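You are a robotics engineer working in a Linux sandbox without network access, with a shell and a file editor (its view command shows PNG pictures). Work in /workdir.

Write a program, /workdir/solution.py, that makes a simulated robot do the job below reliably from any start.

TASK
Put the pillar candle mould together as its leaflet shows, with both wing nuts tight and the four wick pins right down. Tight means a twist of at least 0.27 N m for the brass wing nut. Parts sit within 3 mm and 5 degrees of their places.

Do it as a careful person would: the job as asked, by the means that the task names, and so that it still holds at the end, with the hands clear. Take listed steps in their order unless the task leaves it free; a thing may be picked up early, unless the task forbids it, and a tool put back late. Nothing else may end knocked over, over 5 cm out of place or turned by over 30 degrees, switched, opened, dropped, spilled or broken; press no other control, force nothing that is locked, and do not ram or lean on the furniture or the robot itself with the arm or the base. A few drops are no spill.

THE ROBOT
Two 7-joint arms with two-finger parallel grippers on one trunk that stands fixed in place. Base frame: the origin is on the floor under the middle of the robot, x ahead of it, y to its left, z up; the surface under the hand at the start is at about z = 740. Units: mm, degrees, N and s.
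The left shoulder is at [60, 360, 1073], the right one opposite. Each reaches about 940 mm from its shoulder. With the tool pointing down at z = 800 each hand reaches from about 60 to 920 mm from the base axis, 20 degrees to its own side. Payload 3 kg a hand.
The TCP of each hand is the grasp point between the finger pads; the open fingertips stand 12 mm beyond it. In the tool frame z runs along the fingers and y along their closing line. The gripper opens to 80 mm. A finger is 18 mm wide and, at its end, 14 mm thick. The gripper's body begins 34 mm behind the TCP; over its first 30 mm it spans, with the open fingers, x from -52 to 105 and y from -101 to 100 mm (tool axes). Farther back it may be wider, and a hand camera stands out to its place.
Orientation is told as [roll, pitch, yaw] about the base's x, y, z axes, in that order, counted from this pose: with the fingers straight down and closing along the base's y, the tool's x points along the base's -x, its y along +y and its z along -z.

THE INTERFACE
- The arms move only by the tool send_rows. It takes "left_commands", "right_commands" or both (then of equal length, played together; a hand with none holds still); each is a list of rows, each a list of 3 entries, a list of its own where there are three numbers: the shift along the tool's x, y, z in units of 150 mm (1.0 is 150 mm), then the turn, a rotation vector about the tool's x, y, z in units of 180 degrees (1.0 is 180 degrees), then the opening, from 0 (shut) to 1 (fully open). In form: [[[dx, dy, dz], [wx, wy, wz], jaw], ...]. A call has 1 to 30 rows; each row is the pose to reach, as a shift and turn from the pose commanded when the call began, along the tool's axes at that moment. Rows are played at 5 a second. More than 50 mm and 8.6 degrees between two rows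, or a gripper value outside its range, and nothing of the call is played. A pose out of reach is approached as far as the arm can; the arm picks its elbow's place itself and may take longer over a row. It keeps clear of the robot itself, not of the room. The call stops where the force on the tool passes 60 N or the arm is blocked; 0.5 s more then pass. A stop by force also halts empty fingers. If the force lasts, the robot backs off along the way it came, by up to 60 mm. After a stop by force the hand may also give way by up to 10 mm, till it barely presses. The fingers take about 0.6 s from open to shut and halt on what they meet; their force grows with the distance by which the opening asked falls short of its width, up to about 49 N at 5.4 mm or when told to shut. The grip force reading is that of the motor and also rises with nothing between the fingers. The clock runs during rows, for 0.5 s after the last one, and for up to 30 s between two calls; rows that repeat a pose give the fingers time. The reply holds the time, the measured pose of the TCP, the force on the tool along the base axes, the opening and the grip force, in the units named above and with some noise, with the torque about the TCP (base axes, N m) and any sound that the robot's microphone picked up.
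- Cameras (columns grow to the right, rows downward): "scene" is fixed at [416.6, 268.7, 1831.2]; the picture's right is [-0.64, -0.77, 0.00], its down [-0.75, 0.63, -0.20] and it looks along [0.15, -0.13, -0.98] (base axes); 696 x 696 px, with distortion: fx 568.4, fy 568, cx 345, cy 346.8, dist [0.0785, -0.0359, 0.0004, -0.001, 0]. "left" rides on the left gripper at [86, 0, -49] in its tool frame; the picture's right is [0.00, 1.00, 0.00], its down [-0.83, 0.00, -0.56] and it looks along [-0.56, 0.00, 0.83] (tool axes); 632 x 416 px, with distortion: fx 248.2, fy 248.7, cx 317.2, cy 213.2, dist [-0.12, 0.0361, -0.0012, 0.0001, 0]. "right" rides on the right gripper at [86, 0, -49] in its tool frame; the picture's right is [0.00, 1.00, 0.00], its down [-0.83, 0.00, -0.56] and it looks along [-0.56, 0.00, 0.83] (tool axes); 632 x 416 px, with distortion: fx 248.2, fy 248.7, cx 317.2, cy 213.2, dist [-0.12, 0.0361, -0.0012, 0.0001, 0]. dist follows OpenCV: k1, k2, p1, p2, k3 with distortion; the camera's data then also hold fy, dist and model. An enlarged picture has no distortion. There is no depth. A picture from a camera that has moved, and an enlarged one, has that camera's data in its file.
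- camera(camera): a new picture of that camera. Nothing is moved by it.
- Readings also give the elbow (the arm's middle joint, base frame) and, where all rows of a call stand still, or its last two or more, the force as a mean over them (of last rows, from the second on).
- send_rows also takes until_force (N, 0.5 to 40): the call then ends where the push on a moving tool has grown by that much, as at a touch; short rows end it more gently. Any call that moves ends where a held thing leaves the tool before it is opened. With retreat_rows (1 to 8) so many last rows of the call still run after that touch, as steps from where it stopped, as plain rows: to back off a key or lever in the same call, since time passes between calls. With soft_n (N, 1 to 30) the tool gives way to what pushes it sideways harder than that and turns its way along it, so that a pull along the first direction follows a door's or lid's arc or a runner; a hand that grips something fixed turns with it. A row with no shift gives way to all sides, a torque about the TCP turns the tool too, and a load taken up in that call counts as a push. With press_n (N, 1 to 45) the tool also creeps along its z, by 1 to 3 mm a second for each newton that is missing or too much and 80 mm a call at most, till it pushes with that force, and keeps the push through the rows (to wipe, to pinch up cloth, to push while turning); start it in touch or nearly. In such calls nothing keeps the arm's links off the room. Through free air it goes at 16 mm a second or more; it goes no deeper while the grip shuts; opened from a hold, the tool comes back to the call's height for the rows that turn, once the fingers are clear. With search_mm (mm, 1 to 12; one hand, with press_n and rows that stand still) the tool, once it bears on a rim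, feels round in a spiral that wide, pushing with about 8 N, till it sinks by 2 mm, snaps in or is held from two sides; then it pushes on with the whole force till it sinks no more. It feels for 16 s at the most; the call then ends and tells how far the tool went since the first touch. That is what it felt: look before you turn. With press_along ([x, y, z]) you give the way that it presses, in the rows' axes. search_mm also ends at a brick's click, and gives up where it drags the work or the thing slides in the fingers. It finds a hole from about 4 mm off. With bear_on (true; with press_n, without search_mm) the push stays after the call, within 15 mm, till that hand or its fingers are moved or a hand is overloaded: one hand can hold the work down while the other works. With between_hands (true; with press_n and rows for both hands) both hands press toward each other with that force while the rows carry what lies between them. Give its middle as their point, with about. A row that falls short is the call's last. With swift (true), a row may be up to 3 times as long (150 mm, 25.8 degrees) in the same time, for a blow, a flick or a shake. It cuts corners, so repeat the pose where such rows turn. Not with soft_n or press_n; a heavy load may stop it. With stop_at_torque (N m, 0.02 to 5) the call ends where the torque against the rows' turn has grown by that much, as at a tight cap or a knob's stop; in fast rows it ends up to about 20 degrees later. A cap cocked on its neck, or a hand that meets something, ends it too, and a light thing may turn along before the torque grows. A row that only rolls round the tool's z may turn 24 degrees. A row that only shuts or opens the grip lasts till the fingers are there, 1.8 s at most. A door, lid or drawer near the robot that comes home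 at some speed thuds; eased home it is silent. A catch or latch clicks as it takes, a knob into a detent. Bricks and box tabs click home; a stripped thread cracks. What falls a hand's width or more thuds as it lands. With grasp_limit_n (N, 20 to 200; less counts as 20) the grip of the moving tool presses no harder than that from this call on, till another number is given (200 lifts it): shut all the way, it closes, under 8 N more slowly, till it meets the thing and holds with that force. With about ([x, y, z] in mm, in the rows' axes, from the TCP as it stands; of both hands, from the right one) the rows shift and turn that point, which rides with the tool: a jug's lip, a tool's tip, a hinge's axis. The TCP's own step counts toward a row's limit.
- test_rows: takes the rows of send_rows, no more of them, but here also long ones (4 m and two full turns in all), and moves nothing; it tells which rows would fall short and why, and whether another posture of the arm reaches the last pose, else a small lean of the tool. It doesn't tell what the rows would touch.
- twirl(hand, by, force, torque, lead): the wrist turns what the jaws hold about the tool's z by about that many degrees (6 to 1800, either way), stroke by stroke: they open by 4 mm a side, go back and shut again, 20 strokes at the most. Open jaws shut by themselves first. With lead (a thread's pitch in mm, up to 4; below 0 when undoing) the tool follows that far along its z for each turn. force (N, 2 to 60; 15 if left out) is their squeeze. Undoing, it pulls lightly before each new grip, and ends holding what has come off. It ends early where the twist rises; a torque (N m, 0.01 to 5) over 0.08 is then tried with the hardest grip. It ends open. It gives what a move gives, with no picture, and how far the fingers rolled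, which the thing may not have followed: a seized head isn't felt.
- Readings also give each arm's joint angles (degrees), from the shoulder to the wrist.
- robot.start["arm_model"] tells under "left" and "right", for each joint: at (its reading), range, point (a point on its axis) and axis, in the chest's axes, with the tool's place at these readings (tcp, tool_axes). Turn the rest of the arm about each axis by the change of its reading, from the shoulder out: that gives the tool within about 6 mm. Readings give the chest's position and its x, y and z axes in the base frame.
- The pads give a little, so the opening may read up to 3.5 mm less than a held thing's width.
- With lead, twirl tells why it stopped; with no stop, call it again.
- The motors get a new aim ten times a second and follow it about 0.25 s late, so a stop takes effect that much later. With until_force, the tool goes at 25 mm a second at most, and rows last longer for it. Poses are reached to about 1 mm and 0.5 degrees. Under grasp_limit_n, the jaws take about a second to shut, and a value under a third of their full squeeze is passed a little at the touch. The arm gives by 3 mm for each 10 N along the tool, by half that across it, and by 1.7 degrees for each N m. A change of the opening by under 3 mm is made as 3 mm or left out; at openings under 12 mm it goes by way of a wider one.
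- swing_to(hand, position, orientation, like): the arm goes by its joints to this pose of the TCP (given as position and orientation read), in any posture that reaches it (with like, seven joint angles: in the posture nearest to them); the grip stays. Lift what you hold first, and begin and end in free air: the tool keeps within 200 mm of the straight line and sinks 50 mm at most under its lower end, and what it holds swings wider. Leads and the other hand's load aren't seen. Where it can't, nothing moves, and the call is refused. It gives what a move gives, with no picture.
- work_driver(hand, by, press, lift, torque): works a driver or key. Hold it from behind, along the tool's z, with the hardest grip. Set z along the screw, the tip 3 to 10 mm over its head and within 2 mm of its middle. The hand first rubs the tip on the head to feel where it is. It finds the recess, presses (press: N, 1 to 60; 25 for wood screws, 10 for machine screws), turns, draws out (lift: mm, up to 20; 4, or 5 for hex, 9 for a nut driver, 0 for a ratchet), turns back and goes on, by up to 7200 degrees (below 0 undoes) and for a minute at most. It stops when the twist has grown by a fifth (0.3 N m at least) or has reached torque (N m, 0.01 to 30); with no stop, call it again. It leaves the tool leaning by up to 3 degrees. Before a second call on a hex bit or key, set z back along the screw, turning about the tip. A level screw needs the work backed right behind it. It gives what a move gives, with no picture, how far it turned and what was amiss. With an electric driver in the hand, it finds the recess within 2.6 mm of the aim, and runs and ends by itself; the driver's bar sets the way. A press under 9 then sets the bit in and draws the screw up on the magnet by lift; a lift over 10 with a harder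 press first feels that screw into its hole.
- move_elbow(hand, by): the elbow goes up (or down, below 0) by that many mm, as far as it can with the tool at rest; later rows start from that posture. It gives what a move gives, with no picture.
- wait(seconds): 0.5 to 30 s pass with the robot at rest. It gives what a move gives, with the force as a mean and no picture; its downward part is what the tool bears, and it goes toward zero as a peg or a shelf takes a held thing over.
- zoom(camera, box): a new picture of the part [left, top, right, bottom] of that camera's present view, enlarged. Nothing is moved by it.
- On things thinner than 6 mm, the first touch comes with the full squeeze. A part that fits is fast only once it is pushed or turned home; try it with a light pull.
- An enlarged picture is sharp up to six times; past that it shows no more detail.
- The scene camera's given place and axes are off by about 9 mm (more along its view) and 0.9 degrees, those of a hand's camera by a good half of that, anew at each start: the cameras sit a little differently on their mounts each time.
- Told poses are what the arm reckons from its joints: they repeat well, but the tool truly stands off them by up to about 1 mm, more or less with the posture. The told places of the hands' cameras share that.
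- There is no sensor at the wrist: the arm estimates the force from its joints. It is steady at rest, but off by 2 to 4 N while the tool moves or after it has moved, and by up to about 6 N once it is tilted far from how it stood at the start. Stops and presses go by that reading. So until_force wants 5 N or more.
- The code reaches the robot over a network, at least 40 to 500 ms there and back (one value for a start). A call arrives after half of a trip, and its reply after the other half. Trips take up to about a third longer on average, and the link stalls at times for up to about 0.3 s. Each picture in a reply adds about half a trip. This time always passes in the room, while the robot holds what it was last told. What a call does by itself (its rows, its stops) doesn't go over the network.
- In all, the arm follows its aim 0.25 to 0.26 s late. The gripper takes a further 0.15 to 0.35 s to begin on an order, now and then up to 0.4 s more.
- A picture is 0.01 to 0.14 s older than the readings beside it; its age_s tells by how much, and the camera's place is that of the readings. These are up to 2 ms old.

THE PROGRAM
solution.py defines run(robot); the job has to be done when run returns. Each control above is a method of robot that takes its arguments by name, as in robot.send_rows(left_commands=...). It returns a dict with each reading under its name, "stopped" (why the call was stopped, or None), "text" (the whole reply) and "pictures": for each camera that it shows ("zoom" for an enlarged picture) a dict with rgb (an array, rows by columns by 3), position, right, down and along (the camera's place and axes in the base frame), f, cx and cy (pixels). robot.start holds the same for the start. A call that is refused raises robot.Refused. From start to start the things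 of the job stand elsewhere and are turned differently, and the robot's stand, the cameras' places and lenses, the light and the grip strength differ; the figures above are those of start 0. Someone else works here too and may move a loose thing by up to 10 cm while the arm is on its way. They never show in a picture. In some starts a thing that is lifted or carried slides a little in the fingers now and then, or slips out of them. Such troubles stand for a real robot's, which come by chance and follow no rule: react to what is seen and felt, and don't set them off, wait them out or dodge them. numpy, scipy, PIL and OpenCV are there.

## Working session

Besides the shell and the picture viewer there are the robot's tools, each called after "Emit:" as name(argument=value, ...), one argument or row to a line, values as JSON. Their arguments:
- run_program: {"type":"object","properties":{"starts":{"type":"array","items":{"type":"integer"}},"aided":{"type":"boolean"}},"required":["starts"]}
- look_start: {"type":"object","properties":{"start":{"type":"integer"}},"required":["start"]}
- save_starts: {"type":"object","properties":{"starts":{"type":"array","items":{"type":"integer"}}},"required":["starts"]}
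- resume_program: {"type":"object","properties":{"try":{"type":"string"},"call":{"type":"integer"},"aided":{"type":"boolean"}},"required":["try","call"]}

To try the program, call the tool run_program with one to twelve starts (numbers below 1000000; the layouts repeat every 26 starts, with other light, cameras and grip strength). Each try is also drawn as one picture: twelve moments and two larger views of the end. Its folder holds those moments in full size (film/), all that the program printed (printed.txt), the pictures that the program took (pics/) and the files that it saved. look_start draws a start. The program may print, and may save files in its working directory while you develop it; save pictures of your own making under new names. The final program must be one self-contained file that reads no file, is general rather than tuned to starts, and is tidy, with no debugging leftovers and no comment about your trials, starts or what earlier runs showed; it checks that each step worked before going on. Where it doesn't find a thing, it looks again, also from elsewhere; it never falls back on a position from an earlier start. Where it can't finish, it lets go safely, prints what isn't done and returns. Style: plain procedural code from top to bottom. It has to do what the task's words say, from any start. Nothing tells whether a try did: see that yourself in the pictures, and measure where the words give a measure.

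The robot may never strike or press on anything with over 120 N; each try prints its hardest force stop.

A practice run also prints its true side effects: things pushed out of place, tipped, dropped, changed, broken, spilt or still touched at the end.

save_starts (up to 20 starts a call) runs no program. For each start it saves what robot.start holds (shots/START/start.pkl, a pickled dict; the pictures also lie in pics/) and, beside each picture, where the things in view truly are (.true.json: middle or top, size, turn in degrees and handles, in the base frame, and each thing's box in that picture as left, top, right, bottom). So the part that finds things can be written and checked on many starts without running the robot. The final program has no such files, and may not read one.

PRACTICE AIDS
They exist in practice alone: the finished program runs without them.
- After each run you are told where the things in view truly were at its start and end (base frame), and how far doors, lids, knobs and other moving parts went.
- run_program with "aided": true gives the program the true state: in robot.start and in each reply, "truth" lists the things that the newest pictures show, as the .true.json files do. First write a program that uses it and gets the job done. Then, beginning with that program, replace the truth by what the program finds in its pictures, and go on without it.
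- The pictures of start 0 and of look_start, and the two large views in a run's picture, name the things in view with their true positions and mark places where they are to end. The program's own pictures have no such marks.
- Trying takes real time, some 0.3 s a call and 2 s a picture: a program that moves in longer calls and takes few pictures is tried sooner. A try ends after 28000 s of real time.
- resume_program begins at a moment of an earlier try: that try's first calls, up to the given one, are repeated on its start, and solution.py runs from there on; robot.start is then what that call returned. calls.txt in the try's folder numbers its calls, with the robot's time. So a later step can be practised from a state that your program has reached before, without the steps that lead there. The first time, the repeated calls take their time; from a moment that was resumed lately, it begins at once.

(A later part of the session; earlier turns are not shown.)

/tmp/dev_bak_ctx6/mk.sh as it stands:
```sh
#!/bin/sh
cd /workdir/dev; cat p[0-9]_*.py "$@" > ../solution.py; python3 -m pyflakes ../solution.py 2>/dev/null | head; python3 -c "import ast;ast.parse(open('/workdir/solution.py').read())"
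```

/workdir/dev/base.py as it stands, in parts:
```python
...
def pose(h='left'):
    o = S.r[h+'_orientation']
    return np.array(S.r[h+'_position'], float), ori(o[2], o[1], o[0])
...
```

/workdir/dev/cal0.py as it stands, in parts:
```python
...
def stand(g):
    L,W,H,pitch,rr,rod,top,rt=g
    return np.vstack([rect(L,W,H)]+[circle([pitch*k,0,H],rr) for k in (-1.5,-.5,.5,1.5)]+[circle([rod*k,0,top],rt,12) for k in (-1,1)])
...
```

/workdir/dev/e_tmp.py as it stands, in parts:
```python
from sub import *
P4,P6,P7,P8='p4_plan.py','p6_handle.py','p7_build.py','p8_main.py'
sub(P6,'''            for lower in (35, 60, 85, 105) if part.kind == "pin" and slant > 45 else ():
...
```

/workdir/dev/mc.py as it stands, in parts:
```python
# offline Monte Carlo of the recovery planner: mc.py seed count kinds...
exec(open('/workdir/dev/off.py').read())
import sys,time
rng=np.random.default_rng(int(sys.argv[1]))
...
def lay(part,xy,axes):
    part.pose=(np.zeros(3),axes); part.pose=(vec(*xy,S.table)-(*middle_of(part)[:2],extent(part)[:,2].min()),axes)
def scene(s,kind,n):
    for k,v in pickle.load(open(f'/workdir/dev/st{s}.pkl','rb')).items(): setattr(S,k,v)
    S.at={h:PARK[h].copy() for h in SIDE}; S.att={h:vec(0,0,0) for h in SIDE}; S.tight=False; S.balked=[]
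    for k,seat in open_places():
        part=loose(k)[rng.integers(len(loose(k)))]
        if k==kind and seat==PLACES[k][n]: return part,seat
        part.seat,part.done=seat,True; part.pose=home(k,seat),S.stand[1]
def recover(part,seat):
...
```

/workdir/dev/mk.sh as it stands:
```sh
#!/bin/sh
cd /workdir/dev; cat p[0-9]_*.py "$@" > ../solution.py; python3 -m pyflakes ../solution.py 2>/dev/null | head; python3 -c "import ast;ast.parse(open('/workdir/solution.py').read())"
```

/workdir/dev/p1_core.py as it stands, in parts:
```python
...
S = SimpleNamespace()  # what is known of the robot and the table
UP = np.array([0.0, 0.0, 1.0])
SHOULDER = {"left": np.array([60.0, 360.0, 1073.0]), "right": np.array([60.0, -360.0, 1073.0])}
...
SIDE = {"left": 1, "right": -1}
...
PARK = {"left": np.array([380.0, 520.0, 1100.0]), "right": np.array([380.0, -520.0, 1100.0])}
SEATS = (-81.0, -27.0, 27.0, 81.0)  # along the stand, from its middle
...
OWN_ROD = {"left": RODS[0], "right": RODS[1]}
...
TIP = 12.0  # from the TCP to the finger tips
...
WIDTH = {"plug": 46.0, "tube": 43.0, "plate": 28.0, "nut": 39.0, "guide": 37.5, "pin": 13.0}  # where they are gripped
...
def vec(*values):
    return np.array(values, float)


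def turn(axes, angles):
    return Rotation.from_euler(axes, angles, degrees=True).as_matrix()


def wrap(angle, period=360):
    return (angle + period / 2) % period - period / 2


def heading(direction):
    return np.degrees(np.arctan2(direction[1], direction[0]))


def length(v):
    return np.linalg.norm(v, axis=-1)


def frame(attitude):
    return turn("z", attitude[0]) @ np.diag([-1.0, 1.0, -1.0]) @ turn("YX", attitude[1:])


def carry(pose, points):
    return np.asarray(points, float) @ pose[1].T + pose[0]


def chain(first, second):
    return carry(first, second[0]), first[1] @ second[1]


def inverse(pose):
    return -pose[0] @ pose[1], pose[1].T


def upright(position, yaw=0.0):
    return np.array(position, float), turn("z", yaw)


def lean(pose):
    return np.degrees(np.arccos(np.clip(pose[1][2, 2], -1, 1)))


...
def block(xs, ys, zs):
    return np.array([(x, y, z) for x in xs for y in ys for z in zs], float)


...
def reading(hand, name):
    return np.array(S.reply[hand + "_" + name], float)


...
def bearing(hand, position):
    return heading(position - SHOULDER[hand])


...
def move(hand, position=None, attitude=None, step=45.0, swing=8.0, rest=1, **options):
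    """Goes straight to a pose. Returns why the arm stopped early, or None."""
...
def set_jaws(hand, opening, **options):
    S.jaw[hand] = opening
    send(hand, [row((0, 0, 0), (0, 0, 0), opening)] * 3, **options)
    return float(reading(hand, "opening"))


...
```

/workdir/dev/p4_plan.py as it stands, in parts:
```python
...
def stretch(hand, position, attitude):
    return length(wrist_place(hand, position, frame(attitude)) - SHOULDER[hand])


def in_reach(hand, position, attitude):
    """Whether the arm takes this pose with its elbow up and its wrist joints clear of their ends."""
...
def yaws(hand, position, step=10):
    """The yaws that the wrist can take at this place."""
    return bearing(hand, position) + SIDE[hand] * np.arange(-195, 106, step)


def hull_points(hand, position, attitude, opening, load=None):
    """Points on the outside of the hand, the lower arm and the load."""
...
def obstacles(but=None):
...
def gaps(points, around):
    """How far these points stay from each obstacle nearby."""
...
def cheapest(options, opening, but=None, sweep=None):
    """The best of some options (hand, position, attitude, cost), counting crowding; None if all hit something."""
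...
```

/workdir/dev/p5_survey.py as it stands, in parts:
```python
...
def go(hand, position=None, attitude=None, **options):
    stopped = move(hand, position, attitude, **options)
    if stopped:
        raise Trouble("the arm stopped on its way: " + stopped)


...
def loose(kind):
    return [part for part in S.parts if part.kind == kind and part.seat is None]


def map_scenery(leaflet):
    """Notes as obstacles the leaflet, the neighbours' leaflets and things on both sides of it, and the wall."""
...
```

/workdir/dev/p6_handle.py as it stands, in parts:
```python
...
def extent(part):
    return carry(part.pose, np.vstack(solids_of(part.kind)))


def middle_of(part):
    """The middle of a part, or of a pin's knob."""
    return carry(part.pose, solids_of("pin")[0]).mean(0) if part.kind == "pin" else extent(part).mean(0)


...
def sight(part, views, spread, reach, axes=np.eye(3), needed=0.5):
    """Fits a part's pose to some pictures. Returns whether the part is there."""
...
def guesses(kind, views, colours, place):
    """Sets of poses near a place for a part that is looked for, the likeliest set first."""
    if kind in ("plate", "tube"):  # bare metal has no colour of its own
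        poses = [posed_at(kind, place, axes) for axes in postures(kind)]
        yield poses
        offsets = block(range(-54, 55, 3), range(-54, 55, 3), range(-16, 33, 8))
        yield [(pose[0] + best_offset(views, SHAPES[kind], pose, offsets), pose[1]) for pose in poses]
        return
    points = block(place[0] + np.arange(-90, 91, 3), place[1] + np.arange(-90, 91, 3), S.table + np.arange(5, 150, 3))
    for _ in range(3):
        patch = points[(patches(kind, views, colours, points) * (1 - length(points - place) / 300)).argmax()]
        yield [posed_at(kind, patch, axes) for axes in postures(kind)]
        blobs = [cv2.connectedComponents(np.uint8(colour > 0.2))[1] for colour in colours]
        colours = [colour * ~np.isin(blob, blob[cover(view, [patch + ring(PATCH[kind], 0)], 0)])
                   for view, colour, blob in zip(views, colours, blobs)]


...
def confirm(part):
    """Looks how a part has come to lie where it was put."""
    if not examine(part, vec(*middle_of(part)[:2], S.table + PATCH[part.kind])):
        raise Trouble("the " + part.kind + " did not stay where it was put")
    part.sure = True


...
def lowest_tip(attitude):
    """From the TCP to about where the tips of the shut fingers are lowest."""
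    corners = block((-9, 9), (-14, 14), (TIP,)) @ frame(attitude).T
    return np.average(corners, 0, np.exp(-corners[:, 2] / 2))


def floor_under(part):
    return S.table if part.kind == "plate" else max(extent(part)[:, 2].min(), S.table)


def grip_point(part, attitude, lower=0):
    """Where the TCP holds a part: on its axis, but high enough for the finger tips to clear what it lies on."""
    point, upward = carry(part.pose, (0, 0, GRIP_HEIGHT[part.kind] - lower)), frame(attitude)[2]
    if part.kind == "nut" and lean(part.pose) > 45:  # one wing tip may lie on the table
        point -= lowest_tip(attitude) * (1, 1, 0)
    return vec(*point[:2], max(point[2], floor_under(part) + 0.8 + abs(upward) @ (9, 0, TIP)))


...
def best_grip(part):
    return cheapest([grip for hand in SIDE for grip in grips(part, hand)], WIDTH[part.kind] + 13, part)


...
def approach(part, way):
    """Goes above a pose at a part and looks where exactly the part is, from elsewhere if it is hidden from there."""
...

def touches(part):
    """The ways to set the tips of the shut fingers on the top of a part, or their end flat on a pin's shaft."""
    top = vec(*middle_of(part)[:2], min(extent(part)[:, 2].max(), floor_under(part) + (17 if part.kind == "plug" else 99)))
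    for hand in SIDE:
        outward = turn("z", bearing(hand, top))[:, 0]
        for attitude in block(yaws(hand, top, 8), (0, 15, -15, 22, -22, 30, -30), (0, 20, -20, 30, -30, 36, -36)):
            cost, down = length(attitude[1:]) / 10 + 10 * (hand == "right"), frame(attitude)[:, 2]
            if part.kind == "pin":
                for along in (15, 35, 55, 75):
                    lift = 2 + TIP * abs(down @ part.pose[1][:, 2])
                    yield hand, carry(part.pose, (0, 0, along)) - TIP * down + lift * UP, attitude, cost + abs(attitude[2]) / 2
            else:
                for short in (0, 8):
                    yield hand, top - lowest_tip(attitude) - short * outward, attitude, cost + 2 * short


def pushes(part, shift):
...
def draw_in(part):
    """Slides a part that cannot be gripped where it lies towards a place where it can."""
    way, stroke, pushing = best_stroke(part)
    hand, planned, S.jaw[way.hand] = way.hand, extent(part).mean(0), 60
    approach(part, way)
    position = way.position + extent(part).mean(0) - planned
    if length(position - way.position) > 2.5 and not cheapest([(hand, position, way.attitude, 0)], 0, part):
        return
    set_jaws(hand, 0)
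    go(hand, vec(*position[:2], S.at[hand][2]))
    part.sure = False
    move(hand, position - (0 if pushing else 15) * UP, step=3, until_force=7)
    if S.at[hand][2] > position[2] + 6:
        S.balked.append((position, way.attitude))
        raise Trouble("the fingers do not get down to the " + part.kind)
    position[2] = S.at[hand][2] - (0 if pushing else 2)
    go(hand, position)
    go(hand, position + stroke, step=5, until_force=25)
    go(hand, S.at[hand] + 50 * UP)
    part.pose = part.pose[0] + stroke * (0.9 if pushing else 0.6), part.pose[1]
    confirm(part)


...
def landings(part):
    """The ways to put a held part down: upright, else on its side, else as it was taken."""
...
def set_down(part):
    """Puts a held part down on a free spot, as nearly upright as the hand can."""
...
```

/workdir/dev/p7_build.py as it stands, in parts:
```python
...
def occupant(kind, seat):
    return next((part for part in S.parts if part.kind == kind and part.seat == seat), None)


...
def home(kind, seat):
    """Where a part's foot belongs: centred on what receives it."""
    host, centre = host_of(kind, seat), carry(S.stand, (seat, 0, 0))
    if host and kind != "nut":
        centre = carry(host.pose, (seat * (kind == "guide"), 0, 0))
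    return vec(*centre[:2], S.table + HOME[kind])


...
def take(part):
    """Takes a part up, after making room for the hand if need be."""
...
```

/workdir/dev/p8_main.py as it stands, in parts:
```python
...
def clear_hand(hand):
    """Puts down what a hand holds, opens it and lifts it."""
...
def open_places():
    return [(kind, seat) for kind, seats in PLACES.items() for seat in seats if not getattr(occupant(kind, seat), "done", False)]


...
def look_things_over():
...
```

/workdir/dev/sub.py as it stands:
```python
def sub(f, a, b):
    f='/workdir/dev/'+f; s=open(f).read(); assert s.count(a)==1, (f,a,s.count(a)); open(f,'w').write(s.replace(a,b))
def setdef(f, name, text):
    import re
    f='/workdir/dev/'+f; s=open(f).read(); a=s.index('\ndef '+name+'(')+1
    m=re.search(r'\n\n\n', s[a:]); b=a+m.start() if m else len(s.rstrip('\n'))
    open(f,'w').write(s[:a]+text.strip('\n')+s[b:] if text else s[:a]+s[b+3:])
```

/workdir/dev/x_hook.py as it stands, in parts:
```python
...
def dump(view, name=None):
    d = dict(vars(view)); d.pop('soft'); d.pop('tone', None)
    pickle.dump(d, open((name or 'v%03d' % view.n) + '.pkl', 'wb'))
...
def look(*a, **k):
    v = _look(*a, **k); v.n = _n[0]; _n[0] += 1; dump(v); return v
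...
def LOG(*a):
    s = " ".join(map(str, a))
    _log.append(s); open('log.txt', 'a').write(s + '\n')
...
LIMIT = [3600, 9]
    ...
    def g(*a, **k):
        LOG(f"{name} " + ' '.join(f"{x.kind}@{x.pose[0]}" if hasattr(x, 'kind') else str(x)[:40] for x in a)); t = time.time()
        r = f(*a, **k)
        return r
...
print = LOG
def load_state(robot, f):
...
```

```bash
cd /workdir/dev; cat > g1.py <<'E'
exec(open('/workdir/dev/off.py').read())
import sys,time
def load(s):
    for k,v in pickle.load(open(f'/workdir/dev/st{s}.pkl','rb')).items(): setattr(S,k,v)
    S.at={h:PARK[h].copy() for h in SIDE}; S.att={h:vec(0,0,0) for h in SIDE}; S.balked=[]; S.setbacks=0
hard=[]
for s in list(range(1,16))+[26]:
    load(s); out=[]
    for kind,seat in open_places():
        part=min(loose(kind),key=lambda c:getattr(best_grip(c),'cost',np.inf)); g=best_grip(part)
        d={h:length((part.pose[0]-SHOULDER[h])[:2]) for h in SIDE}
        if not g: out.append(f"NO {kind}{part.pose[0][:2].round()} d{min(d.values()):.0f}"); hard.append((s,pickle.dumps({k:v for k,v in vars(S).items()}),S.parts.index(part) if 0 else [p is part for p in S.parts].index(True)))
        elif abs(g.attitude[1])>=20 or g.gap<4: out.append(f"{kind}{part.pose[0][:2].round()} d{d[g.hand]:.0f} {g.hand[0]}{g.attitude[:2].round()} gap{g.gap:.0f}")
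        part.held,part.seat,part.done=None,seat,True; part.pose=home(kind,seat),S.stand[1]
    print(s,'; '.join(out).replace('.','').replace('  ',' ').replace('[ ','['))
pickle.dump(hard,open('hard.pkl','wb'))
E
time python3 g1.py
```

```text
1 plug[911 385] d852 l[-33 -30] gap5; NO nut[537 194] d505; pin[727 -157] d844 l[-3 -20] gap40
2 nut[538 324] d479 l[90 50] gap8; guide[565 63] d586 l[5 -20] gap18; pin[746 -164] d863 l[-2 -30] gap14; pin[781 -144] d880 l[0 -50] gap15; pin[818 -119] d896 l[-7 -50] gap18; pin[861 -97] d843 r[3 -20] gap25
3 tube[923 385] d864 l[-3 -30] gap17; nut[572 31] d609 l[-90 40] gap10; NO nut[593 265] d541; guide[753 -84] d823 l[12 -20] gap16; pin[691 -185] d834 l[4 -20] gap50
4 plug[844 271] d789 l[-72 -20] gap3; NO nut[588 155] d567; NO nut[651 -132] d633; pin[649 -248] d846 l[-21 -20] gap26; pin[693 -257] d884 l[-19 -40] gap23
5 plug[722 507] d679 l[38 -30] gap5; guide[601 64] d617 l[-64 10] gap2; guide[827  5] d845 l[-160  30] gap7
6 plug[871 440] d815 l[-119  20] gap11; NO nut[501 253] d454; guide[897 -221] d848 r[194 20] gap2; pin[640 -249] d841 l[-11 -20] gap16; pin[678 -240] d861 l[-9 -30] gap19; pin[719 -227] d883 l[-17 -40] gap22; pin[767 -218] d913 l[-34 -50] gap21
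7 tube[915 371] d855 l[-44 -40] gap8; NO nut[542 42] d577; pin[696 -174] d831 l[5 -20] gap17; pin[735 -203] d879 l[-35 -30] gap18; pin[763 -226] d915 l[-35 -50] gap25
8 tube[907 448] d852 l[-9 -30] gap18; NO nut[609 173] d580; guide[808 -46] d812 r[138 20] gap4; NO guide[892 -174] d853; pin[733 -131] d834 l[-1 -20] gap20; pin[777 -137] d872 l[-20 -30] gap21; pin[819 -142] d910 l[-18 -50] gap11
9 NO nut[567 167] d542; pin[738 -144] d845 l[-12 -20] gap23; pin[782 -143] d880 l[-10 -40] gap27
10 plug[929 413] d871 l[-21 -30] gap2; nut[579 -6] d635 l[-90 30] gap5; guide[605 -244] d557 r[97 20] gap10
11 plug[830 410] d772 l[-131  10] gap3; guide[746  9] d771 l[-92  0] gap3; NO guide[864 -31] d869
12 NO plug[878 632] d862; NO nut[522 355] d462; NO nut[559 213] d520
13 guide[611 -256] d826 l[-53 -20] gap21; pin[754 -103] d835 l[1 -20] gap46
14 tube[952 447] d896 l[-19 -50] gap11; nut[585 322] d526 l[90 50] gap1; NO nut[581 167] d555; pin[764 -115] d849 l[-9 -20] gap28; pin[810 -131] d896 l[-8 -50] gap25
15 NO plug[938 418] d880; NO nut[554 27] d596; NO nut[561 118] d557; NO guide[888 -139] d857; pin[721 -147] d833 l[-3 -20] gap25; pin[765 -141] d865 l[-0 -30] gap22; pin[807 -132] d895 l[-28 -40] gap34
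26 tube[908 489] d858 l[4 -30] gap16
real	0m57.102s
user	0m57.126s
sys	0m0.079s
```

```bash
cd /workdir/dev; cat > g2.py <<'E'
exec(open('/workdir/dev/off.py').read())
for s,st,i in pickle.load(open('hard.pkl','rb')):
    for k,v in pickle.loads(st).items(): setattr(S,k,v)
    part=S.parts[i]
    if part.kind=='nut': continue
    around=obstacles(part); print(s,part.kind,part.pose[0], 'leaflet-frame', np.round(np.array([(part.pose[0][:2]-o[:2])@np.array([[o[2],-o[3]],[o[3],o[2]]]) for o in np.array(S.scenery[:1])])))
    for roll in (0,8,15):
      res=[]
      for hand in SIDE:
        if length((part.pose[0]-SHOULDER[hand])[:2])>920: continue
        for yaw in yaws(hand,part.pose[0],8):
          for tilt in range(-40,56,5):
            for r in {roll,-roll}:
              a=(yaw,tilt,r); p=grip_point(part,a)+7*np.sign(tilt)*turn('z',yaw)[:,0]*(abs(tilt)>=20)+UP*max(0,np.sin(np.radians(roll))*38-7)
              st_=stretch(hand,p,a)
              if st_>730: continue
              pts=hull_points(hand,p,a,WIDTH[part.kind]+13); near = length(around[:, :2] - pts[0, :2]) < 420 + around[:, 4:6].max(1); g=gaps(pts,around)
              gm=min(g.min(),pts[:,2].min()-S.table)
              res.append((max(st_-716,0)*2+max(-gm,0),hand[0],np.round(a).tolist(),round(st_),round(gm),int(np.nonzero(near)[0][g.argmin()]) if gm==g.min() else 'table'))
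      res.sort(key=lambda x:(x[0],-x[4])); print('   roll',roll,[r[1:] for r in res[:3]])
E
time python3 g2.py
```

```text
8 guide [ 892.26 -174.47  740.7 ] leaflet-frame [[338. -92.]]
   roll 0 [('r', [24.0, -20.0, 0.0], 709, -3, 23), ('r', [192.0, 20.0, 0.0], 708, -3, 23), ('r', [192.0, 30.0, 0.0], 689, -3, 23)]
   roll 8 [('r', [192.0, 25.0, 8.0], 698, -2, 23), ('r', [8.0, -20.0, -8.0], 707, -2, 23), ('r', [176.0, 20.0, 8.0], 705, -2, 23)]
   roll 15 [('r', [144.0, 15.0, 15.0], 712, -1, 'table'), ('r', [136.0, 15.0, 15.0], 713, -2, 23), ('r', [152.0, 15.0, 15.0], 712, -2, 3)]
11 guide [864.38 -30.68 734.  ] leaflet-frame [[ 236. -123.]]
   roll 0 [('r', [217.0, 30.0, 0.0], 709, -2, 19), ('r', [209.0, 25.0, 0.0], 716, -2, 19), ('r', [41.0, -30.0, 0.0], 711, -2, 19)]
   roll 8 [('r', [217.0, 30.0, 8.0], 715, 0, 'table'), ('r', [33.0, -30.0, -8.0], 713, 0, 'table'), ('r', [193.0, 35.0, -8.0], 705, -1, 17)]
   roll 15 [('r', [209.0, 30.0, 15.0], 715, -1, 'table'), ('r', [201.0, 30.0, 15.0], 709, -1, 'table'), ('r', [49.0, -30.0, 15.0], 703, -1, 17)]
12 plug [877.84 632.33 745.4 ] leaflet-frame [[-305.   20.]]
   roll 0 [('l', [-9.0, -25.0, 0.0], 714, -6, 0), ('l', [-1.0, -35.0, 0.0], 695, -9, 34), ('l', [-1.0, -30.0, 0.0], 701, -9, 0)]
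   roll 8 [('l', [-177.0, 30.0, -8.0], 706, -4, 0), ('l', [-177.0, 25.0, -8.0], 715, -4, 0), ('l', [7.0, -30.0, 8.0], 703, -5, 0)]
   roll 15 [('l', [-177.0, 30.0, -15.0], 713, -3, 'table'), ('l', [-169.0, 30.0, -15.0], 705, -3, 'table'), ('l', [7.0, -30.0, 15.0], 709, -3, 'table')]
15 plug [938.26 418.45 749.3 ] leaflet-frame [[-283.   12.]]
   roll 0 [('l', [-23.0, -35.0, 0.0], 716, -12, 0), ('l', [-23.0, -40.0, 0.0], 710, -16, 'table'), ('l', [-31.0, -40.0, 0.0], 717, -16, 'table')]
   roll 8 [('l', [-191.0, 45.0, -8.0], 705, -10, 0), ('l', [-39.0, -35.0, -8.0], 717, -8, 'table'), ('l', [-31.0, -35.0, -8.0], 712, -12, 0)]
   roll 15 [('l', [-191.0, 45.0, -15.0], 710, -3, 0), ('l', [-191.0, 40.0, -15.0], 715, -4, 0), ('l', [-47.0, -30.0, -15.0], 717, -4, 34)]
15 guide [ 887.77 -138.7   749.3 ] leaflet-frame [[275. -23.]]
   roll 0 [('r', [210.0, 25.0, 0.0], 702, -3, 17), ('r', [210.0, 20.0, 0.0], 712, -3, 17), ('r', [210.0, 30.0, 0.0], 694, -3, 17)]
   roll 8 [('r', [194.0, 20.0, 8.0], 711, -2, 17), ('r', [210.0, 25.0, 8.0], 709, -3, 17), ('r', [210.0, 20.0, -8.0], 708, -3, 10)]
   roll 15 [('r', [194.0, 20.0, 15.0], 713, -1, 'table'), ('r', [186.0, 20.0, 15.0], 708, -1, 'table'), ('r', [202.0, 30.0, 15.0], 699, -2, 17)]
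real	0m5.015s
user	0m5.138s
sys	0m0.044s
```

```bash
cd /workdir/dev; mkdir -p bak10; cp p[0-9]_*.py bak10/; for r in 049_start11 049_start15; do grep "STATE plug" ../runs/$r/log.txt | head -1; t=$(grep "STATE plug" ../runs/$r/log.txt | head -1 | sed 's/.* t//'); grep -n " $t" ../runs/$r/calls.txt | cut -c1-120; done; head -3 ../runs/049_start11/calls.txt | cut -c1-200; python3 - <<'E'
import pickle,numpy as np
for r in (11,15):
    d=pickle.load(open(f'/workdir/runs/049_start{r}/plug.state','rb'))
    print([(p.kind,p.pose[0][:2].round().tolist()) for p in d['parts']], d['stand'][0], d['holder'][0])
E
```

```text
STATE plug t128.6
72:72 128.6 s send_rows
STATE plug t110.7
68:68 110.7 s send_rows
1 2.5 s send_rows
2 4.0 s send_rows
3 4.2 s camera
[('plate', [845.0, 213.0]), ('pin', [763.0, -56.0]), ('pin', [717.0, -61.0]), ('pin', [673.0, -72.0]), ('pin', [633.0, -79.0]), ('plug', [412.0, 378.0]), ('plug', [499.0, 165.0]), ('plug', [578.0, 341.0]), ('plug', [832.0, 412.0]), ('tube', [582.0, 429.0]), ('tube', [605.0, 504.0]), ('tube', [764.0, 342.0]), ('tube', [805.0, 499.0]), ('nut', [492.0, 267.0]), ('nut', [561.0, 118.0]), ('guide', [864.0, -30.0]), ('guide', [836.0, -134.0]), ('guide', [746.0, 9.0]), ('guide', [553.0, -126.0])] [689.44600493 191.0337319  734.86080849] [697.  -67.  734.9]
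[('plate', [793.0, 173.0]), ('pin', [807.0, -132.0]), ('pin', [766.0, -142.0]), ('pin', [722.0, -148.0]), ('pin', [682.0, -151.0]), ('plug', [401.0, 308.0]), ('plug', [607.0, 345.0]), ('plug', [707.0, 349.0]), ('plug', [941.0, 419.0]), ('tube', [487.0, 264.0]), ('tube', [615.0, 426.0]), ('tube', [713.0, 441.0]), ('tube', [814.0, 416.0]), ('nut', [546.0, 31.0]), ('nut', [553.0, 123.0]), ('guide', [589.0, -158.0]), ('guide', [419.0, 204.0]), ('guide', [888.0, -139.0]), ('guide', [489.0, 39.0])] [639.28203597 145.4031237  749.49975872] [ 745.  -143.   749.5]
```

```bash
cd /workdir/dev; cat > x_dr.py <<'E'

LIMIT[:] = 1500, 9
def trial(part, centre, tilt, roll, delta, pre, opening=0, back=0):
    head = heading(centre - part.pose[0]) if length(centre - part.pose[0]) > 12 else 90
    head = 90 if head > 0 else -90
    stroke = 35 * turn('z', head)[:, 0]
    def place(att):
        top = vec(*middle_of(part)[:2], min(extent(part)[:, 2].max(), floor_under(part) + 17))
        if opening:
            e = block((0,), (-opening / 2, opening / 2), (TIP,)) @ frame(att).T
            return top - e[e[:, 2].argmax()] - back * stroke / 35
        return top - lowest_tip(att) - back * stroke / 35
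    opts = []
    for r in {roll, -roll}:
        L = heading(-frame((0, tilt, r))[:, 2]) if tilt or r else 0
        for d in {delta, -delta}:
            for k in (-360, 0, 360):
                att = vec(wrap(head + d - L) + k, tilt, r); opts.append(('left', place(att), att, 0))
    way = cheapest(opts, opening, part, stroke)
    if not way: return LOG('DR none', tilt, roll, delta)
    S.jaw['left'] = 60
    approach(part, way); p0 = part.pose[0].copy(); pos = place(way.attitude); z0 = pos[2]
    set_jaws('left', opening); go('left', pos + 14 * UP); f0 = reading('left', 'contact_force')[2]
    move('left', pos - 12 * UP, step=3, until_force=7)
    zt = S.at['left'][2]; pos[2] = zt - pre
    go('left', pos); f1 = reading('left', 'contact_force')[2]
    go('left', pos + stroke, step=5, until_force=25); f2 = reading('left', 'contact_force')[2]; z2 = reading('left', 'position')[2]
    go('left', S.at['left'] + 60 * UP); set_jaws('left', 60)
    ok = False
    for share in (1, 0, 0.5):
        part.pose = upright(p0 + share * stroke)
        v = look('left', extent(part), 40)
        if sight(part, [v], (8, 8, .2, .1, .1, 3), 16, needed=0.7): ok = True; break
    if not ok: confirm(part)
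    LOG(f"DR {part.kind} t{tilt} r{roll} d{delta} pre{pre} o{opening} b{back}: touch{zt-z0:.1f} end{z2-z0:.1f} F{f1-f0:.1f} {f2-f0:.1f} moved {((part.pose[0]-p0)@turn('z',head))[:2].round()} lean{lean(part.pose):.0f}")
def run(robot):
    load_state(robot, STATE)
    for kind, trials in PLAN:
        part = min(loose(kind), key=lambda one: getattr(best_grip(one), "cost", 2000))
        take(part); set_down(part); centre = part.pose[0].copy()
        for t in trials:
            try: trial(part, centre, *t)
            except Trouble as e: LOG('DR trouble', e); clear_hand('left'); confirm(part)
            if lean(part.pose) > 10: break
STATE = '049_start11/plug'
PLAN = [('guide', [(0,0,0,2),(-30,0,0,2),(30,0,0,2),(0,30,0,2),(0,30,0,4),(0,15,0,3),(15,30,0,2),(15,30,0,4),(15,30,50,4),(22,30,0,4),(22,30,50,4),(8,30,0,4),(-15,20,0,4),(-15,20,50,4),(0,25,0,2,24),(0,25,60,2,24),(15,30,0,4,0,9),(15,30,50,4,0,9),(15,36,0,4,0,4),(30,15,0,4),(30,15,50,4)]),
        ('plug', [(0,36,0,2),(0,36,0,4),(0,36,50,2),(0,36,0,4,0,-8),(15,36,0,3,0,-8),(15,36,0,3),(0,36,0,3,0,-4)])]
E
./mk.sh x_hook.py x_dr.py
```

```text
(no output)
```

Emit:
resume_program(
  try="049_start11",
  call=72,
)

```text
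start 11: the program crashed; ended at 138 s after 6 calls; force stops 0; side effects: none; picture: runs/050_start11/film.png
truly, at the start (base frame, mm): mould stand middle [690.0, 191.0, 791.0], turned -87.0 degrees; red tip plug middle [571.0, 230.0, 745.0], turned 149.0 degrees; mould tube middle [582.0, 429.0, 769.0], turned 40.0 degrees; blue pin guide middle [864.0, -30.0, 742.0], turned 110.0 degrees; wick pin middle [632.0, -77.0, 798.0], turned -80.0 degrees; red tip plug middle [412.0, 379.0, 745.0], turned 7.0 degrees; mould tube middle [805.0, 499.0, 769.0], turned 162.0 degrees; blue pin guide middle [746.0, 10.0, 742.0], turned 179.0 degrees; wick pin middle [673.0, -70.0, 798.0], turned -80.0 degrees; red tip plug middle [579.0, 342.0, 745.0], turned -27.0 degrees; mould tube middle [605.0, 504.0, 769.0], turned 160.0 degrees; blue pin guide middle [553.0, -126.0, 742.0], turned 44.0 degrees; wick pin middle [716.0, -61.0, 798.0], turned -80.0 degrees; red tip plug middle [832.0, 412.0, 745.0], turned -116.0 degrees; mould tube middle [765.0, 342.0, 769.0], turned 175.0 degrees; blue pin guide middle [837.0, -133.0, 742.0], turned 164.0 degrees
truly, at the end (base frame, mm): mould stand middle [690.0, 191.0, 791.0], turned -87.0 degrees; red tip plug middle [571.0, 230.0, 745.0], turned 149.0 degrees; mould tube middle [582.0, 429.0, 769.0], turned 40.0 degrees; blue pin guide middle [864.0, -30.0, 742.0], turned 110.0 degrees; wick pin middle [632.0, -77.0, 798.0], turned -80.0 degrees; red tip plug middle [412.0, 379.0, 745.0], turned 7.0 degrees; mould tube middle [805.0, 499.0, 769.0], turned 162.0 degrees; blue pin guide middle [746.0, 10.0, 742.0], turned 179.0 degrees; wick pin middle [673.0, -70.0, 798.0], turned -80.0 degrees;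 red tip plug middle [579.0, 342.0, 745.0], turned -27.0 degrees; mould tube middle [605.0, 504.0, 769.0], turned 160.0 degrees; blue pin guide middle [557.0, -29.0, 742.0], turned 47.0 degrees; wick pin middle [716.0, -61.0, 798.0], turned -80.0 degrees; red tip plug middle [832.0, 412.0, 745.0], turned -116.0 degrees; mould tube middle [765.0, 342.0, 769.0], turned 175.0 degrees; blue pin guide middle [837.0, -133.0, 742.0], turned 164.0 degrees
Traceback (most recent call last):
  File "solution.py", line 2064, in run
    take(part); set_down(part); centre = part.pose[0].copy()
    ~~~~^^^^^^
  File "solution.py", line 1546, in take
    elif pick(moved, grip):
         ~~~~^^^^^^^^^^^^^
  File "solution.py", line 1984, in g
    r = f(*a, **k)
  File "solution.py", line 1351, in pick
    raise Trouble("the grip on the " + part.kind + " failed")
<run_path>.Trouble: the grip on the guide failed
```

```bash
cd /workdir/dev; python3 - <<'E'
from sub import *
sub('x_dr.py',"""        take(part); set_down(part); centre""","""        for _ in range(3):
            try: take(part); set_down(part); break
            except Trouble as e: LOG('DR', e); look_things_over()
        centre""")
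E
./mk.sh x_hook.py x_dr.py
```

```text
(no output)
```

Emit:
resume_program(
  try="049_start11",
  call=72,
)

```text
start 11: the program ran to its end; ended at 661 s after 316 calls; force stops 1, the hardest at 60 N; side effects: none; picture: runs/051_start11/film.png
truly, at the start (base frame, mm): mould stand middle [690.0, 191.0, 791.0], turned -87.0 degrees; red tip plug middle [571.0, 230.0, 745.0], turned 149.0 degrees; mould tube middle [582.0, 429.0, 769.0], turned 40.0 degrees; blue pin guide middle [864.0, -30.0, 742.0], turned 110.0 degrees; wick pin middle [632.0, -77.0, 798.0], turned -80.0 degrees; red tip plug middle [412.0, 379.0, 745.0], turned 7.0 degrees; mould tube middle [805.0, 499.0, 769.0], turned 162.0 degrees; blue pin guide middle [746.0, 10.0, 742.0], turned 179.0 degrees; wick pin middle [673.0, -70.0, 798.0], turned -80.0 degrees; red tip plug middle [579.0, 342.0, 745.0], turned -27.0 degrees; mould tube middle [605.0, 504.0, 769.0], turned 160.0 degrees; blue pin guide middle [553.0, -126.0, 742.0], turned 44.0 degrees; wick pin middle [716.0, -61.0, 798.0], turned -80.0 degrees; red tip plug middle [832.0, 412.0, 745.0], turned -116.0 degrees; mould tube middle [765.0, 342.0, 769.0], turned 175.0 degrees; blue pin guide middle [837.0, -133.0, 742.0], turned 164.0 degrees
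truly, at the end (base frame, mm): mould stand middle [690.0, 191.0, 791.0], turned -87.0 degrees; red tip plug middle [476.0, 133.0, 745.0], turned -139.0 degrees; mould tube middle [582.0, 429.0, 769.0], turned 40.0 degrees; blue pin guide middle [864.0, -30.0, 742.0], turned 110.0 degrees; wick pin middle [632.0, -77.0, 798.0], turned -80.0 degrees; red tip plug middle [412.0, 379.0, 745.0], turned 7.0 degrees; mould tube middle [805.0, 499.0, 769.0], turned 162.0 degrees; blue pin guide middle [746.0, 10.0, 742.0], turned 179.0 degrees; wick pin middle [673.0, -70.0, 798.0], turned -80.0 degrees; red tip plug middle [579.0, 342.0, 745.0], turned -27.0 degrees; mould tube middle [605.0, 504.0, 769.0], turned 160.0 degrees; blue pin guide middle [527.0, 3.0, 742.0], turned 35.0 degrees; wick pin middle [716.0, -61.0, 798.0], turned -80.0 degrees; red tip plug middle [832.0, 412.0, 745.0], turned -116.0 degrees; mould tube middle [765.0, 342.0, 769.0], turned 175.0 degrees; blue pin guide middle [837.0, -133.0, 742.0], turned 164.0 degrees
```

```bash
cd /workdir/dev; grep "^DR" ../runs/051_start11/log.txt
```

```text
DR the grip on the guide failed
DR none 0 0 0
DR guide t-30 r0 d0 pre2 o0 b0: touch-0.1 end-3.3 F4.9 -0.1 moved [8. 0.] lean0
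DR none 30 0 0
DR guide t0 r30 d0 pre2 o0 b0: touch-0.4 end-2.6 F5.4 0.6 moved [11. -1.] lean0
DR trouble the arm stopped on its way: stopped in row 6 (left hand): the force on the tool passed its limit at 60 N (the readings are from after the stop); the commanded pose is now the measured one
DR guide t0 r15 d0 pre3 o0 b0: touch-0.5 end-1.3 F6.3 6.1 moved [17. -1.] lean0
DR guide t15 r30 d0 pre2 o0 b0: touch-2.1 end-2.3 F3.0 9.3 moved [31. -2.] lean0
DR guide t15 r30 d0 pre4 o0 b0: touch-2.0 end-2.1 F9.4 10.8 moved [30. -1.] lean0
DR guide t15 r30 d50 pre4 o0 b0: touch-1.9 end-3.0 F9.2 9.6 moved [32.  0.] lean0
DR guide t22 r30 d0 pre4 o0 b0: touch-2.3 end-2.7 F7.8 8.0 moved [32.  1.] lean0
DR guide t22 r30 d50 pre4 o0 b0: touch-2.4 end-2.9 F7.4 8.6 moved [32.  0.] lean0
DR guide t8 r30 d0 pre4 o0 b0: touch-0.4 end-1.3 F9.1 7.7 moved [33. -1.] lean0
DR guide t-15 r20 d0 pre4 o0 b0: touch-1.3 end-1.3 F8.7 9.3 moved [30.  1.] lean0
DR guide t-15 r20 d50 pre4 o0 b0: touch-1.2 end-1.3 F9.8 8.1 moved [32. -0.] lean0
DR none 0 25 0
DR none 0 25 60
DR guide t15 r30 d0 pre4 o0 b9: touch-2.3 end-2.5 F10.1 9.3 moved [32.  2.] lean0
DR none 15 30 50
DR none 15 36 0
DR guide t30 r15 d0 pre4 o0 b0: touch-1.5 end-2.1 F8.1 8.3 moved [32. -1.] lean0
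DR guide t30 r15 d50 pre4 o0 b0: touch-1.3 end-2.6 F7.3 9.8 moved [32. -0.] lean0
DR none 0 36 0
DR none 0 36 0
DR plug t0 r36 d50 pre2 o0 b0: touch-4.8 end-5.1 F7.1 3.8 moved [ 40. -18.] lean0
DR plug t0 r36 d0 pre4 o0 b-8: touch-1.2 end-1.7 F13.2 13.2 moved [33. -1.] lean0
DR plug t15 r36 d0 pre3 o0 b-8: touch-2.3 end-4.4 F6.1 3.8 moved [35. -2.] lean0
DR none 15 36 0
DR none 0 36 0
```

```bash
cd /workdir/dev; grep -B9 -A6 "DR trouble" ../runs/051_start11/log.txt | sed -E 's/ +/ /g; s/\{.left joints.*//' | cut -c1-210
```

```text
DR guide t0 r30 d0 pre2 o0 b0: touch-0.4 end-2.6 F5.4 0.6 moved [11. -1.] lean0
 l 2r e[-0.18 -0.68 -0.14] p[519.9 56.1 836.9] a[-180. -0.1 -30.1] F[0.2 0.3 0.3] Tz0.04 o60.2 g0.0 q[ -22 34 50 135 12 10 -171] E149 t274.9 T124 c13 
 l 9r e[ 0.28 0.74 -0.34] p[521.6 46. 836.7] a[-179.8 0.2 30. ] F[ 0.1 -0.4 1.2] Tz-0.17 o60.2 g0.0 q[ 52 32 -13 109 -17 60 -127] E-58 t279.1 T126 c13 
 fit guide v20 q0.97 n183 d[ 0.31 -0.88 0.01] r[-0.01 0.02 0.34]
 l 3r e[ 0.17 0.14 -0.2 ] p[521.6 45.7 836.7] a[-179.8 0.2 30.2] F[ 0.2 -0.4 0.7] Tz-0.16 o0.0 g40.0 q[ 52 32 -13 109 -17 60 -127] E-58 t281.9 T128 c13 
 l 3r e[ 0.47 0.82 -0.16] p[522.1 45.2 780.9] a[-179.8 0.2 30.2] F[-0.3 -0.7 1. ] Tz-0.07 o0.0 g39.8 q[ 51 39 -12 107 -18 55 -125] E-61 t283.2 T129 c13 
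 l 10r e[ 0.57 0.22 11.34] p[522.2 44.6 766.4] a[-179.8 0.2 30.1] F[-0.1 -1.3 2.3] Tz-0.05 o0.0 g40.0 q[ 51 41 -11 106 -18 54 -125] E-62 t285.5 T130 c13 {'until_force': 7} stopped in row 8 (left hand): the forc
 l 2r e[0.17 0.02 3.7 ] p[521.8 44.4 766.1] a[-179.8 0.3 30.1] F[ 0.3 0.6 10.2] Tz-0.05 o0.0 g39.8 q[ 51 41 -11 107 -18 54 -125] E-62 t286.7 T132 c13 
 l 8r e[ 1.07 17.92 6.8 ] p[522.7 27.3 769.2] a[-179.7 0.3 30.6] F[-1.4 5.2 5.3] Tz-0.12 o8.4 g0.0 q[ 51 42 -10 103 -17 56 -124] E-53 t288.5 T134 c13 {'until_force': 25} stopped in row 6 (left hand): the force 
DR trouble the arm stopped on its way: stopped in row 6 (left hand): the force on the tool passed its limit at 60 N (the readings are from after the stop); the commanded pose is now the measured one
clear_hand left
 l pause {'stops so far': '1, the hardest at 60 N'}
 l 3r e[0.5 0. 1.8] p[522.7 25.5 768.9] a[-179.8 0.4 30.2] F[ 0.3 -0.5 6.6] Tz-0.11 o7.6 g0.0 q[ 51 42 -10 103 -17 56 -124] E-58 t291.3 T137 c13 
 l 8r e[ 0.3 0.7 -0.7] p[522.5 26.2 904.2] a[-179.8 0.2 30.3] F[ 0.2 -0.2 -0.1] Tz-0.1 o8.1 g0.1 q[ 51 27 -9 105 -19 69 -127] E-44 t293.6 T139 c13 
examine guide@[521.63 38.27 734.56] [521.63 38.28 751.9 ]
 l 5r e[-0.12 0.52 -0.12] p[522.2 26.3 904.5] a[-179.6 0.2 0.1] F[-0.4 -0.5 1.3] Tz-0.13 o80.1 g0.1 q[ 41 17 -5 122 2 40 -145] E-9 t295.9 T140 c13 
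```

```bash
cd /workdir/dev; cat mc.py; python3 - <<'E'
exec(open('/workdir/dev/off.py').read())
for s in list(range(1,16))+[26]:
    d=pickle.load(open(f'/workdir/dev/st{s}.pkl','rb')); b=d['bench']; L=d['scenery'][0]; foot=carry(inverse(b),(L[0],L[1],0))
    W=chain(b,upright((foot[0],0,0)))
    print(s,'robot',carry(inverse(W),(0,0,0))[:2].round(),round(-heading(b[1][:,0])),'w',d['bench_width'],'leaf y',foot[1].round(),'stand',carry(inverse(W),d['stand'][0])[:2].round(),'holder',carry(inverse(W),d['holder'][0])[:2].round(),'maxd',max(min(length((p.pose[0]-SHOULDER[h])[:2]) for h in SIDE) for p in d['parts']).round())
E
```

```text
# offline Monte Carlo of the recovery planner: mc.py seed count kinds...
exec(open('/workdir/dev/off.py').read())
import sys,time
rng=np.random.default_rng(int(sys.argv[1]))
import os; NEAR=os.environ.get('NEAR')
class X(Exception): pass
def approach(part,way): raise X(way)
def lay(part,xy,axes):
    part.pose=(np.zeros(3),axes); part.pose=(vec(*xy,S.table)-(*middle_of(part)[:2],extent(part)[:,2].min()),axes)
def scene(s,kind,n):
    for k,v in pickle.load(open(f'/workdir/dev/st{s}.pkl','rb')).items(): setattr(S,k,v)
    S.at={h:PARK[h].copy() for h in SIDE}; S.att={h:vec(0,0,0) for h in SIDE}; S.tight=False; S.balked=[]
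    for k,seat in open_places():
        part=loose(k)[rng.integers(len(loose(k)))]
        if k==kind and seat==PLACES[k][n]: return part,seat
        part.seat,part.done=seat,True; part.pose=home(k,seat),S.stand[1]
def recover(part,seat):
    out=[]
    for _ in range(8):
        moved=part if best_grip(part) else in_the_way(part) or part
        g=best_grip(moved)
        if not g:
            try: draw_in(moved)
            except X as e:
                way=e.args[0]; tb=e.__traceback__.tb_next.tb_frame.f_locals; part.pose=(part.pose[0]+tb['stroke']*(1-10*tb['pushing']/length(tb['stroke'])),part.pose[1])
                out.append(f"{'push' if tb['pushing'] else 'drag'}{length(tb['stroke']):.0f}{way.hand[0]}"); continue
            except Trouble: return out+['NOROOM']
        moved.hand,moved.held=g.hand,chain(inverse((g.position,frame(g.attitude))),moved.pose); S.att[g.hand]=g.attitude
        out.append(f"{'' if moved is part else moved.kind}{g.hand[0]}{g.attitude[1]:.0f}c{g.cost:.0f}")
        if moved is part and best_seating(part,seat): return out+['ok']
        l=cheapest(landings(moved),WIDTH[moved.kind]+11)
        if not l: return out+['NOLAND']
        moved.pose=chain((l.position,frame(l.attitude)),moved.held); moved.held=None; a=lean(moved.pose); out.append(f">{a:.0f}")
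        xy=middle_of(moved)[:2]; top=heading(moved.pose[1][:,2])
        if a<FALLS_UPRIGHT[moved.kind]+5: lay(moved,xy,turn('z',heading(moved.pose[1][:,0])))
        elif a<105: lay(moved,xy,turn('ZYZ',(top,87 if moved.kind=='pin' else 90,71)))
    return out+['LOOP']
if __name__=='__main__':
  for kind in sys.argv[3:]:
    for i in range(int(sys.argv[2])):
        s=int(rng.choice(list(range(1,16))+[26])); part,seat=scene(s,kind,rng.integers(len(PLACES[kind]))); p0=part.pose[0]; part.hand='left'
        while True:
            xy=(p0+rng.choice([0,rng.uniform()])*(home(kind,seat)-p0))[:2]+rng.normal(0,55,2)
            if NEAR: xy=home(kind,seat)[:2]+rng.normal(0,55,2)
            sl={'plug':[90,180],'guide':[90,180,180],'tube':[90],'nut':[90],'pin':[87],'plate':[0]}[kind]; sl=rng.choice(sl)
            lay(part,xy,turn('ZYZ',(rng.uniform(0,360),sl,rng.choice([71,109]))))
            if gaps(extent(part),obstacles(part)).min()>0 and carry(inverse(S.bench), part.pose[0])[1] < S.bench_width - 20: break
        t=time.time(); rel=carry(inverse(S.stand),middle_of(part))[:2]
        print(kind,i,s,sl,xy.round().astype(int),rel.round().astype(int),' '.join(recover(part,seat)),f'{time.time()-t:.0f}s',flush=True)
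1 robot [-908.  233.] 2 w 732 leaf y 367.0 stand [-262.  321.] holder [-242.   93.] maxd 852.0
2 robot [-895.  217.] -2 w 732 leaf y 365.0 stand [-251.  381.] holder [-98.  69.] maxd 843.0
3 robot [-938.  149.] 4 w 732 leaf y 328.0 stand [-269.  380.] holder [-300.   12.] maxd 864.0
4 robot [-946.  248.] 4 w 732 leaf y 371.0 stand [-271.  353.] holder [-258.   35.] maxd 803.0
5 robot [-869.  132.] -4 w 736 leaf y 353.0 stand [-245.  345.] holder [-264.   48.] maxd 845.0
6 robot [-927.  303.] -4 w 732 leaf y 344.0 stand [-302.  386.] holder [-247.   10.] maxd 848.0
7 robot [-911.  181.] 4 w 728 leaf y 360.0 stand [-274.  360.] holder [-185.   51.] maxd 855.0
8 robot [-968.  248.] -2 w 732 leaf y 375.0 stand [-264.  350.] holder [-217.   84.] maxd 853.0
9 robot [-917.  225.] 2 w 728 leaf y 361.0 stand [-265.  399.] holder [-147.  109.] maxd 797.0
10 robot [-926.  182.] 3 w 732 leaf y 363.0 stand [-267.  360.] holder [-318.   79.] maxd 871.0
11 robot [-986.  196.] -4 w 732 leaf y 348.0 stand [-286.  344.] holder [-298.   86.] maxd 869.0
12 robot [-931.  126.] -6 w 736 leaf y 349.0 stand [-256.  362.] holder [-310.   24.] maxd 862.0
13 robot [-908.  326.] -6 w 732 leaf y 270.0 stand [-281.  357.] holder [-239.  146.] maxd 799.0
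14 robot [-906.  101.] 7 w 732 leaf y 370.0 stand [-262.  371.] holder [-153.   81.] maxd 896.0
15 robot [-914.  203.] 2 w 732 leaf y 363.0 stand [-279.  365.] holder [-166.   80.] maxd 880.0
26 robot [-925.  118.] 6 w 736 leaf y 365.0 stand [-272.  316.] holder [-316.   65.] maxd 858.0
```

```bash
cd /workdir/dev
python3 - <<'E'
from sub import *
setdef('p6_handle.py','touches','''def touches(part):
    """The ways to set the tips of the shut fingers on the top of a part, or their end flat on a pin's shaft."""
    top = vec(*middle_of(part)[:2], min(extent(part)[:, 2].max(), floor_under(part) + (17 if part.kind == "plug" else 99)))
    slants = (0, 9, -9, 15, -15, 22, -22, 29, -29, 36, -36)
    for hand in SIDE:
        outward = turn("z", bearing(hand, top))[:, 0]
        for attitude in block(yaws(hand, top, 8), slants, slants):
            cost, down = length(attitude[1:]) / 10 + 10 * (hand == "right"), frame(attitude)[:, 2]
            if part.kind == "pin":
                for along in (15, 35, 55, 75):
                    lift = 2 + TIP * abs(down @ part.pose[1][:, 2])
                    yield hand, carry(part.pose, (0, 0, along)) - TIP * down + lift * UP, attitude, cost + abs(attitude[2]) / 2
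            elif part.kind != "guide" or abs(attitude[1] * attitude[2]) > 200:  # only a corner catches between the spokes
                for short in (0, 8):
                    yield hand, top - lowest_tip(attitude) - short * outward, attitude, cost + 4 * short
''')
sub('p6_handle.py','''    position[2] = S.at[hand][2] - (0 if pushing else 2)
    go(hand, position)
    go(hand, position + stroke, step=5, until_force=25)
''','''    position[2] = S.at[hand][2] - (0 if pushing else 3)
    go(hand, position)
    move(hand, position + stroke, step=4, until_force=15)
''')
E
cat > mix.py <<'E'
# planner dry run on layouts mixed with other robot places: mix.py seed count
import sys; N=int(sys.argv[2]); sys.argv=sys.argv[:2]+['0']; exec(open('/workdir/dev/mc.py').read().split("if __name__")[0])
ALL=list(range(1,16))+[26]
def world(d):
    b=d['bench']; L=d['scenery'][0]; return chain(b,upright((carry(inverse(b),(L[0],L[1],0))[0],0,-b[0][2])))
def mixed(a,b):
    A,B=[pickle.load(open(f'/workdir/dev/st{s}.pkl','rb')) for s in (a,b)]
    for k,v in A.items(): setattr(S,k,v)
    T=chain(world(B),inverse(world(A))); L=S.scenery[0]; yaw=heading(L[2:4])
    leaf=chain(T,chain(upright((L[0],L[1],S.table),yaw),upright((0,-71,0))))
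    for n in ('bench','stand','holder','plate_rest'): setattr(S,n,chain(T,getattr(S,n)))
    for p in S.parts: p.pose=chain(T,p.pose)
    map_scenery(leaf); S.at={h:PARK[h].copy() for h in SIDE}; S.att={h:vec(0,0,0) for h in SIDE}; S.tight=False; S.balked=[]; S.setbacks=0
    for p in loose('nut'): lay(p,p.pose[0][:2],turn('ZYZ',(rng.uniform(0,360),90,90)))
    return max(min(length((p.pose[0]-SHOULDER[h])[:2]) for h in SIDE) for p in S.parts)
def dry():
    out=[]
    for kind,seat in open_places():
        if kind=='tube':
            for nut in loose('nut'):
                g=lean(nut.pose)>45 and best_grip(nut)
                if g and g.cost<50:
                    nut.hand,nut.held=g.hand,chain(inverse((g.position,frame(g.attitude))),nut.pose); S.att[g.hand]=g.attitude
                    l=cheapest(landings(nut),WIDTH['nut']+11); nut.pose=chain((l.position,frame(l.attitude)),nut.held); nut.held=None
                    lay(nut,middle_of(nut)[:2],turn('z',heading(nut.pose[1][:,0])) if lean(nut.pose)<41 else turn('ZYZ',(heading(nut.pose[1][:,2]),90,71)))
        if kind=='guide' and seat==SEATS[0]:
            for h in SIDE:
                place=home('nut',OWN_ROD[h]); yaw=heading(S.stand[1][:,0])+180*(h=='right'); end=bearing(h,place)-(150 if h=='left' else 75)
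                if not in_reach(h,place+45*UP,(yaw,0,0)): out.append(f'HOLD{h[0]}')
                g=min(gaps(hull_points(h,place+17*UP,(y,0,0),26),obstacles(occupant('nut',OWN_ROD[h]))).min() for y in np.arange(end,end+250,15))
                if g<3: out.append(f'SWEEP{h[0]}{g:.0f}')
        part=min(loose(kind),key=lambda c:getattr(best_grip(c),'cost',np.inf)); p0=part.pose[0]; d=min(length((p0-SHOULDER[h])[:2]) for h in SIDE)
        r=recover(part,seat)
        if r[-1]!='ok' or any(x[:4] in('push','drag') for x in r): out.append(f"{kind}{p0[:2].round().astype(int)}d{d:.0f} "+' '.join(r))
        part.held,part.seat,part.done=None,seat,True; part.pose=home(kind,seat),S.stand[1]
    return out
if __name__=='__main__':
  for i in range(N):
    a,b=rng.choice(ALL,2,replace=False); t=time.time(); d=mixed(a,b)
    print(a,b,f'd{d:.0f}','; '.join(dry()) if d<925 else 'skip',f'{time.time()-t:.0f}s',flush=True)
E
(OMP_NUM_THREADS=1 timeout 560 python3 mix.py 1 45 > mix1.txt 2>&1 & OMP_NUM_THREADS=1 timeout 560 python3 mix.py 2 45 > mix2.txt 2>&1; wait); cat mix1.txt mix2.txt | grep -c . ; cat mix1.txt mix2.txt | grep -c skip; cat mix1.txt mix2.txt | grep -E "[A-Z]{4}" | cut -c1-220; cat mix1.txt mix2.txt | grep -v -E "[A-Z]{4}" | grep -c -E "drag|push"
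```

```text
90
3
15 7 d897 plug[957 391]d897 NOROOM; nut[565 117]d560 push140l l50c18 >10 l0c0 ok; guide[ 877 -163]d841 drag80r r0c61 >0 l0c0 ok 23s
15 7 d897 plug[957 391]d897 NOROOM; nut[552  27]d594 push50l l50c18 >10 l0c0 ok; guide[ 877 -163]d841 drag80r r0c61 >0 l0c0 ok 22s
15 12 d896 plug[879 624]d860 drag80l l0c11 ok; guide[906  65]d896 NOROOM 18s
4 11 d900 guide[900 -35]d900 NOROOM 21s
12 4 d921 plug[981 347]d921 NOROOM 9s
3 12 d794 HOLDr 4s
12 4 d921 plug[981 347]d921 NOROOM 11s
10 12 d878 HOLDr; guide[869  20]d878 drag40r l20c9 ok 17s
1 26 d904 plug[961 442]d904 NOROOM 18s
6 12 d898 guide[888 -12]d898 NOROOM 17s
7
```

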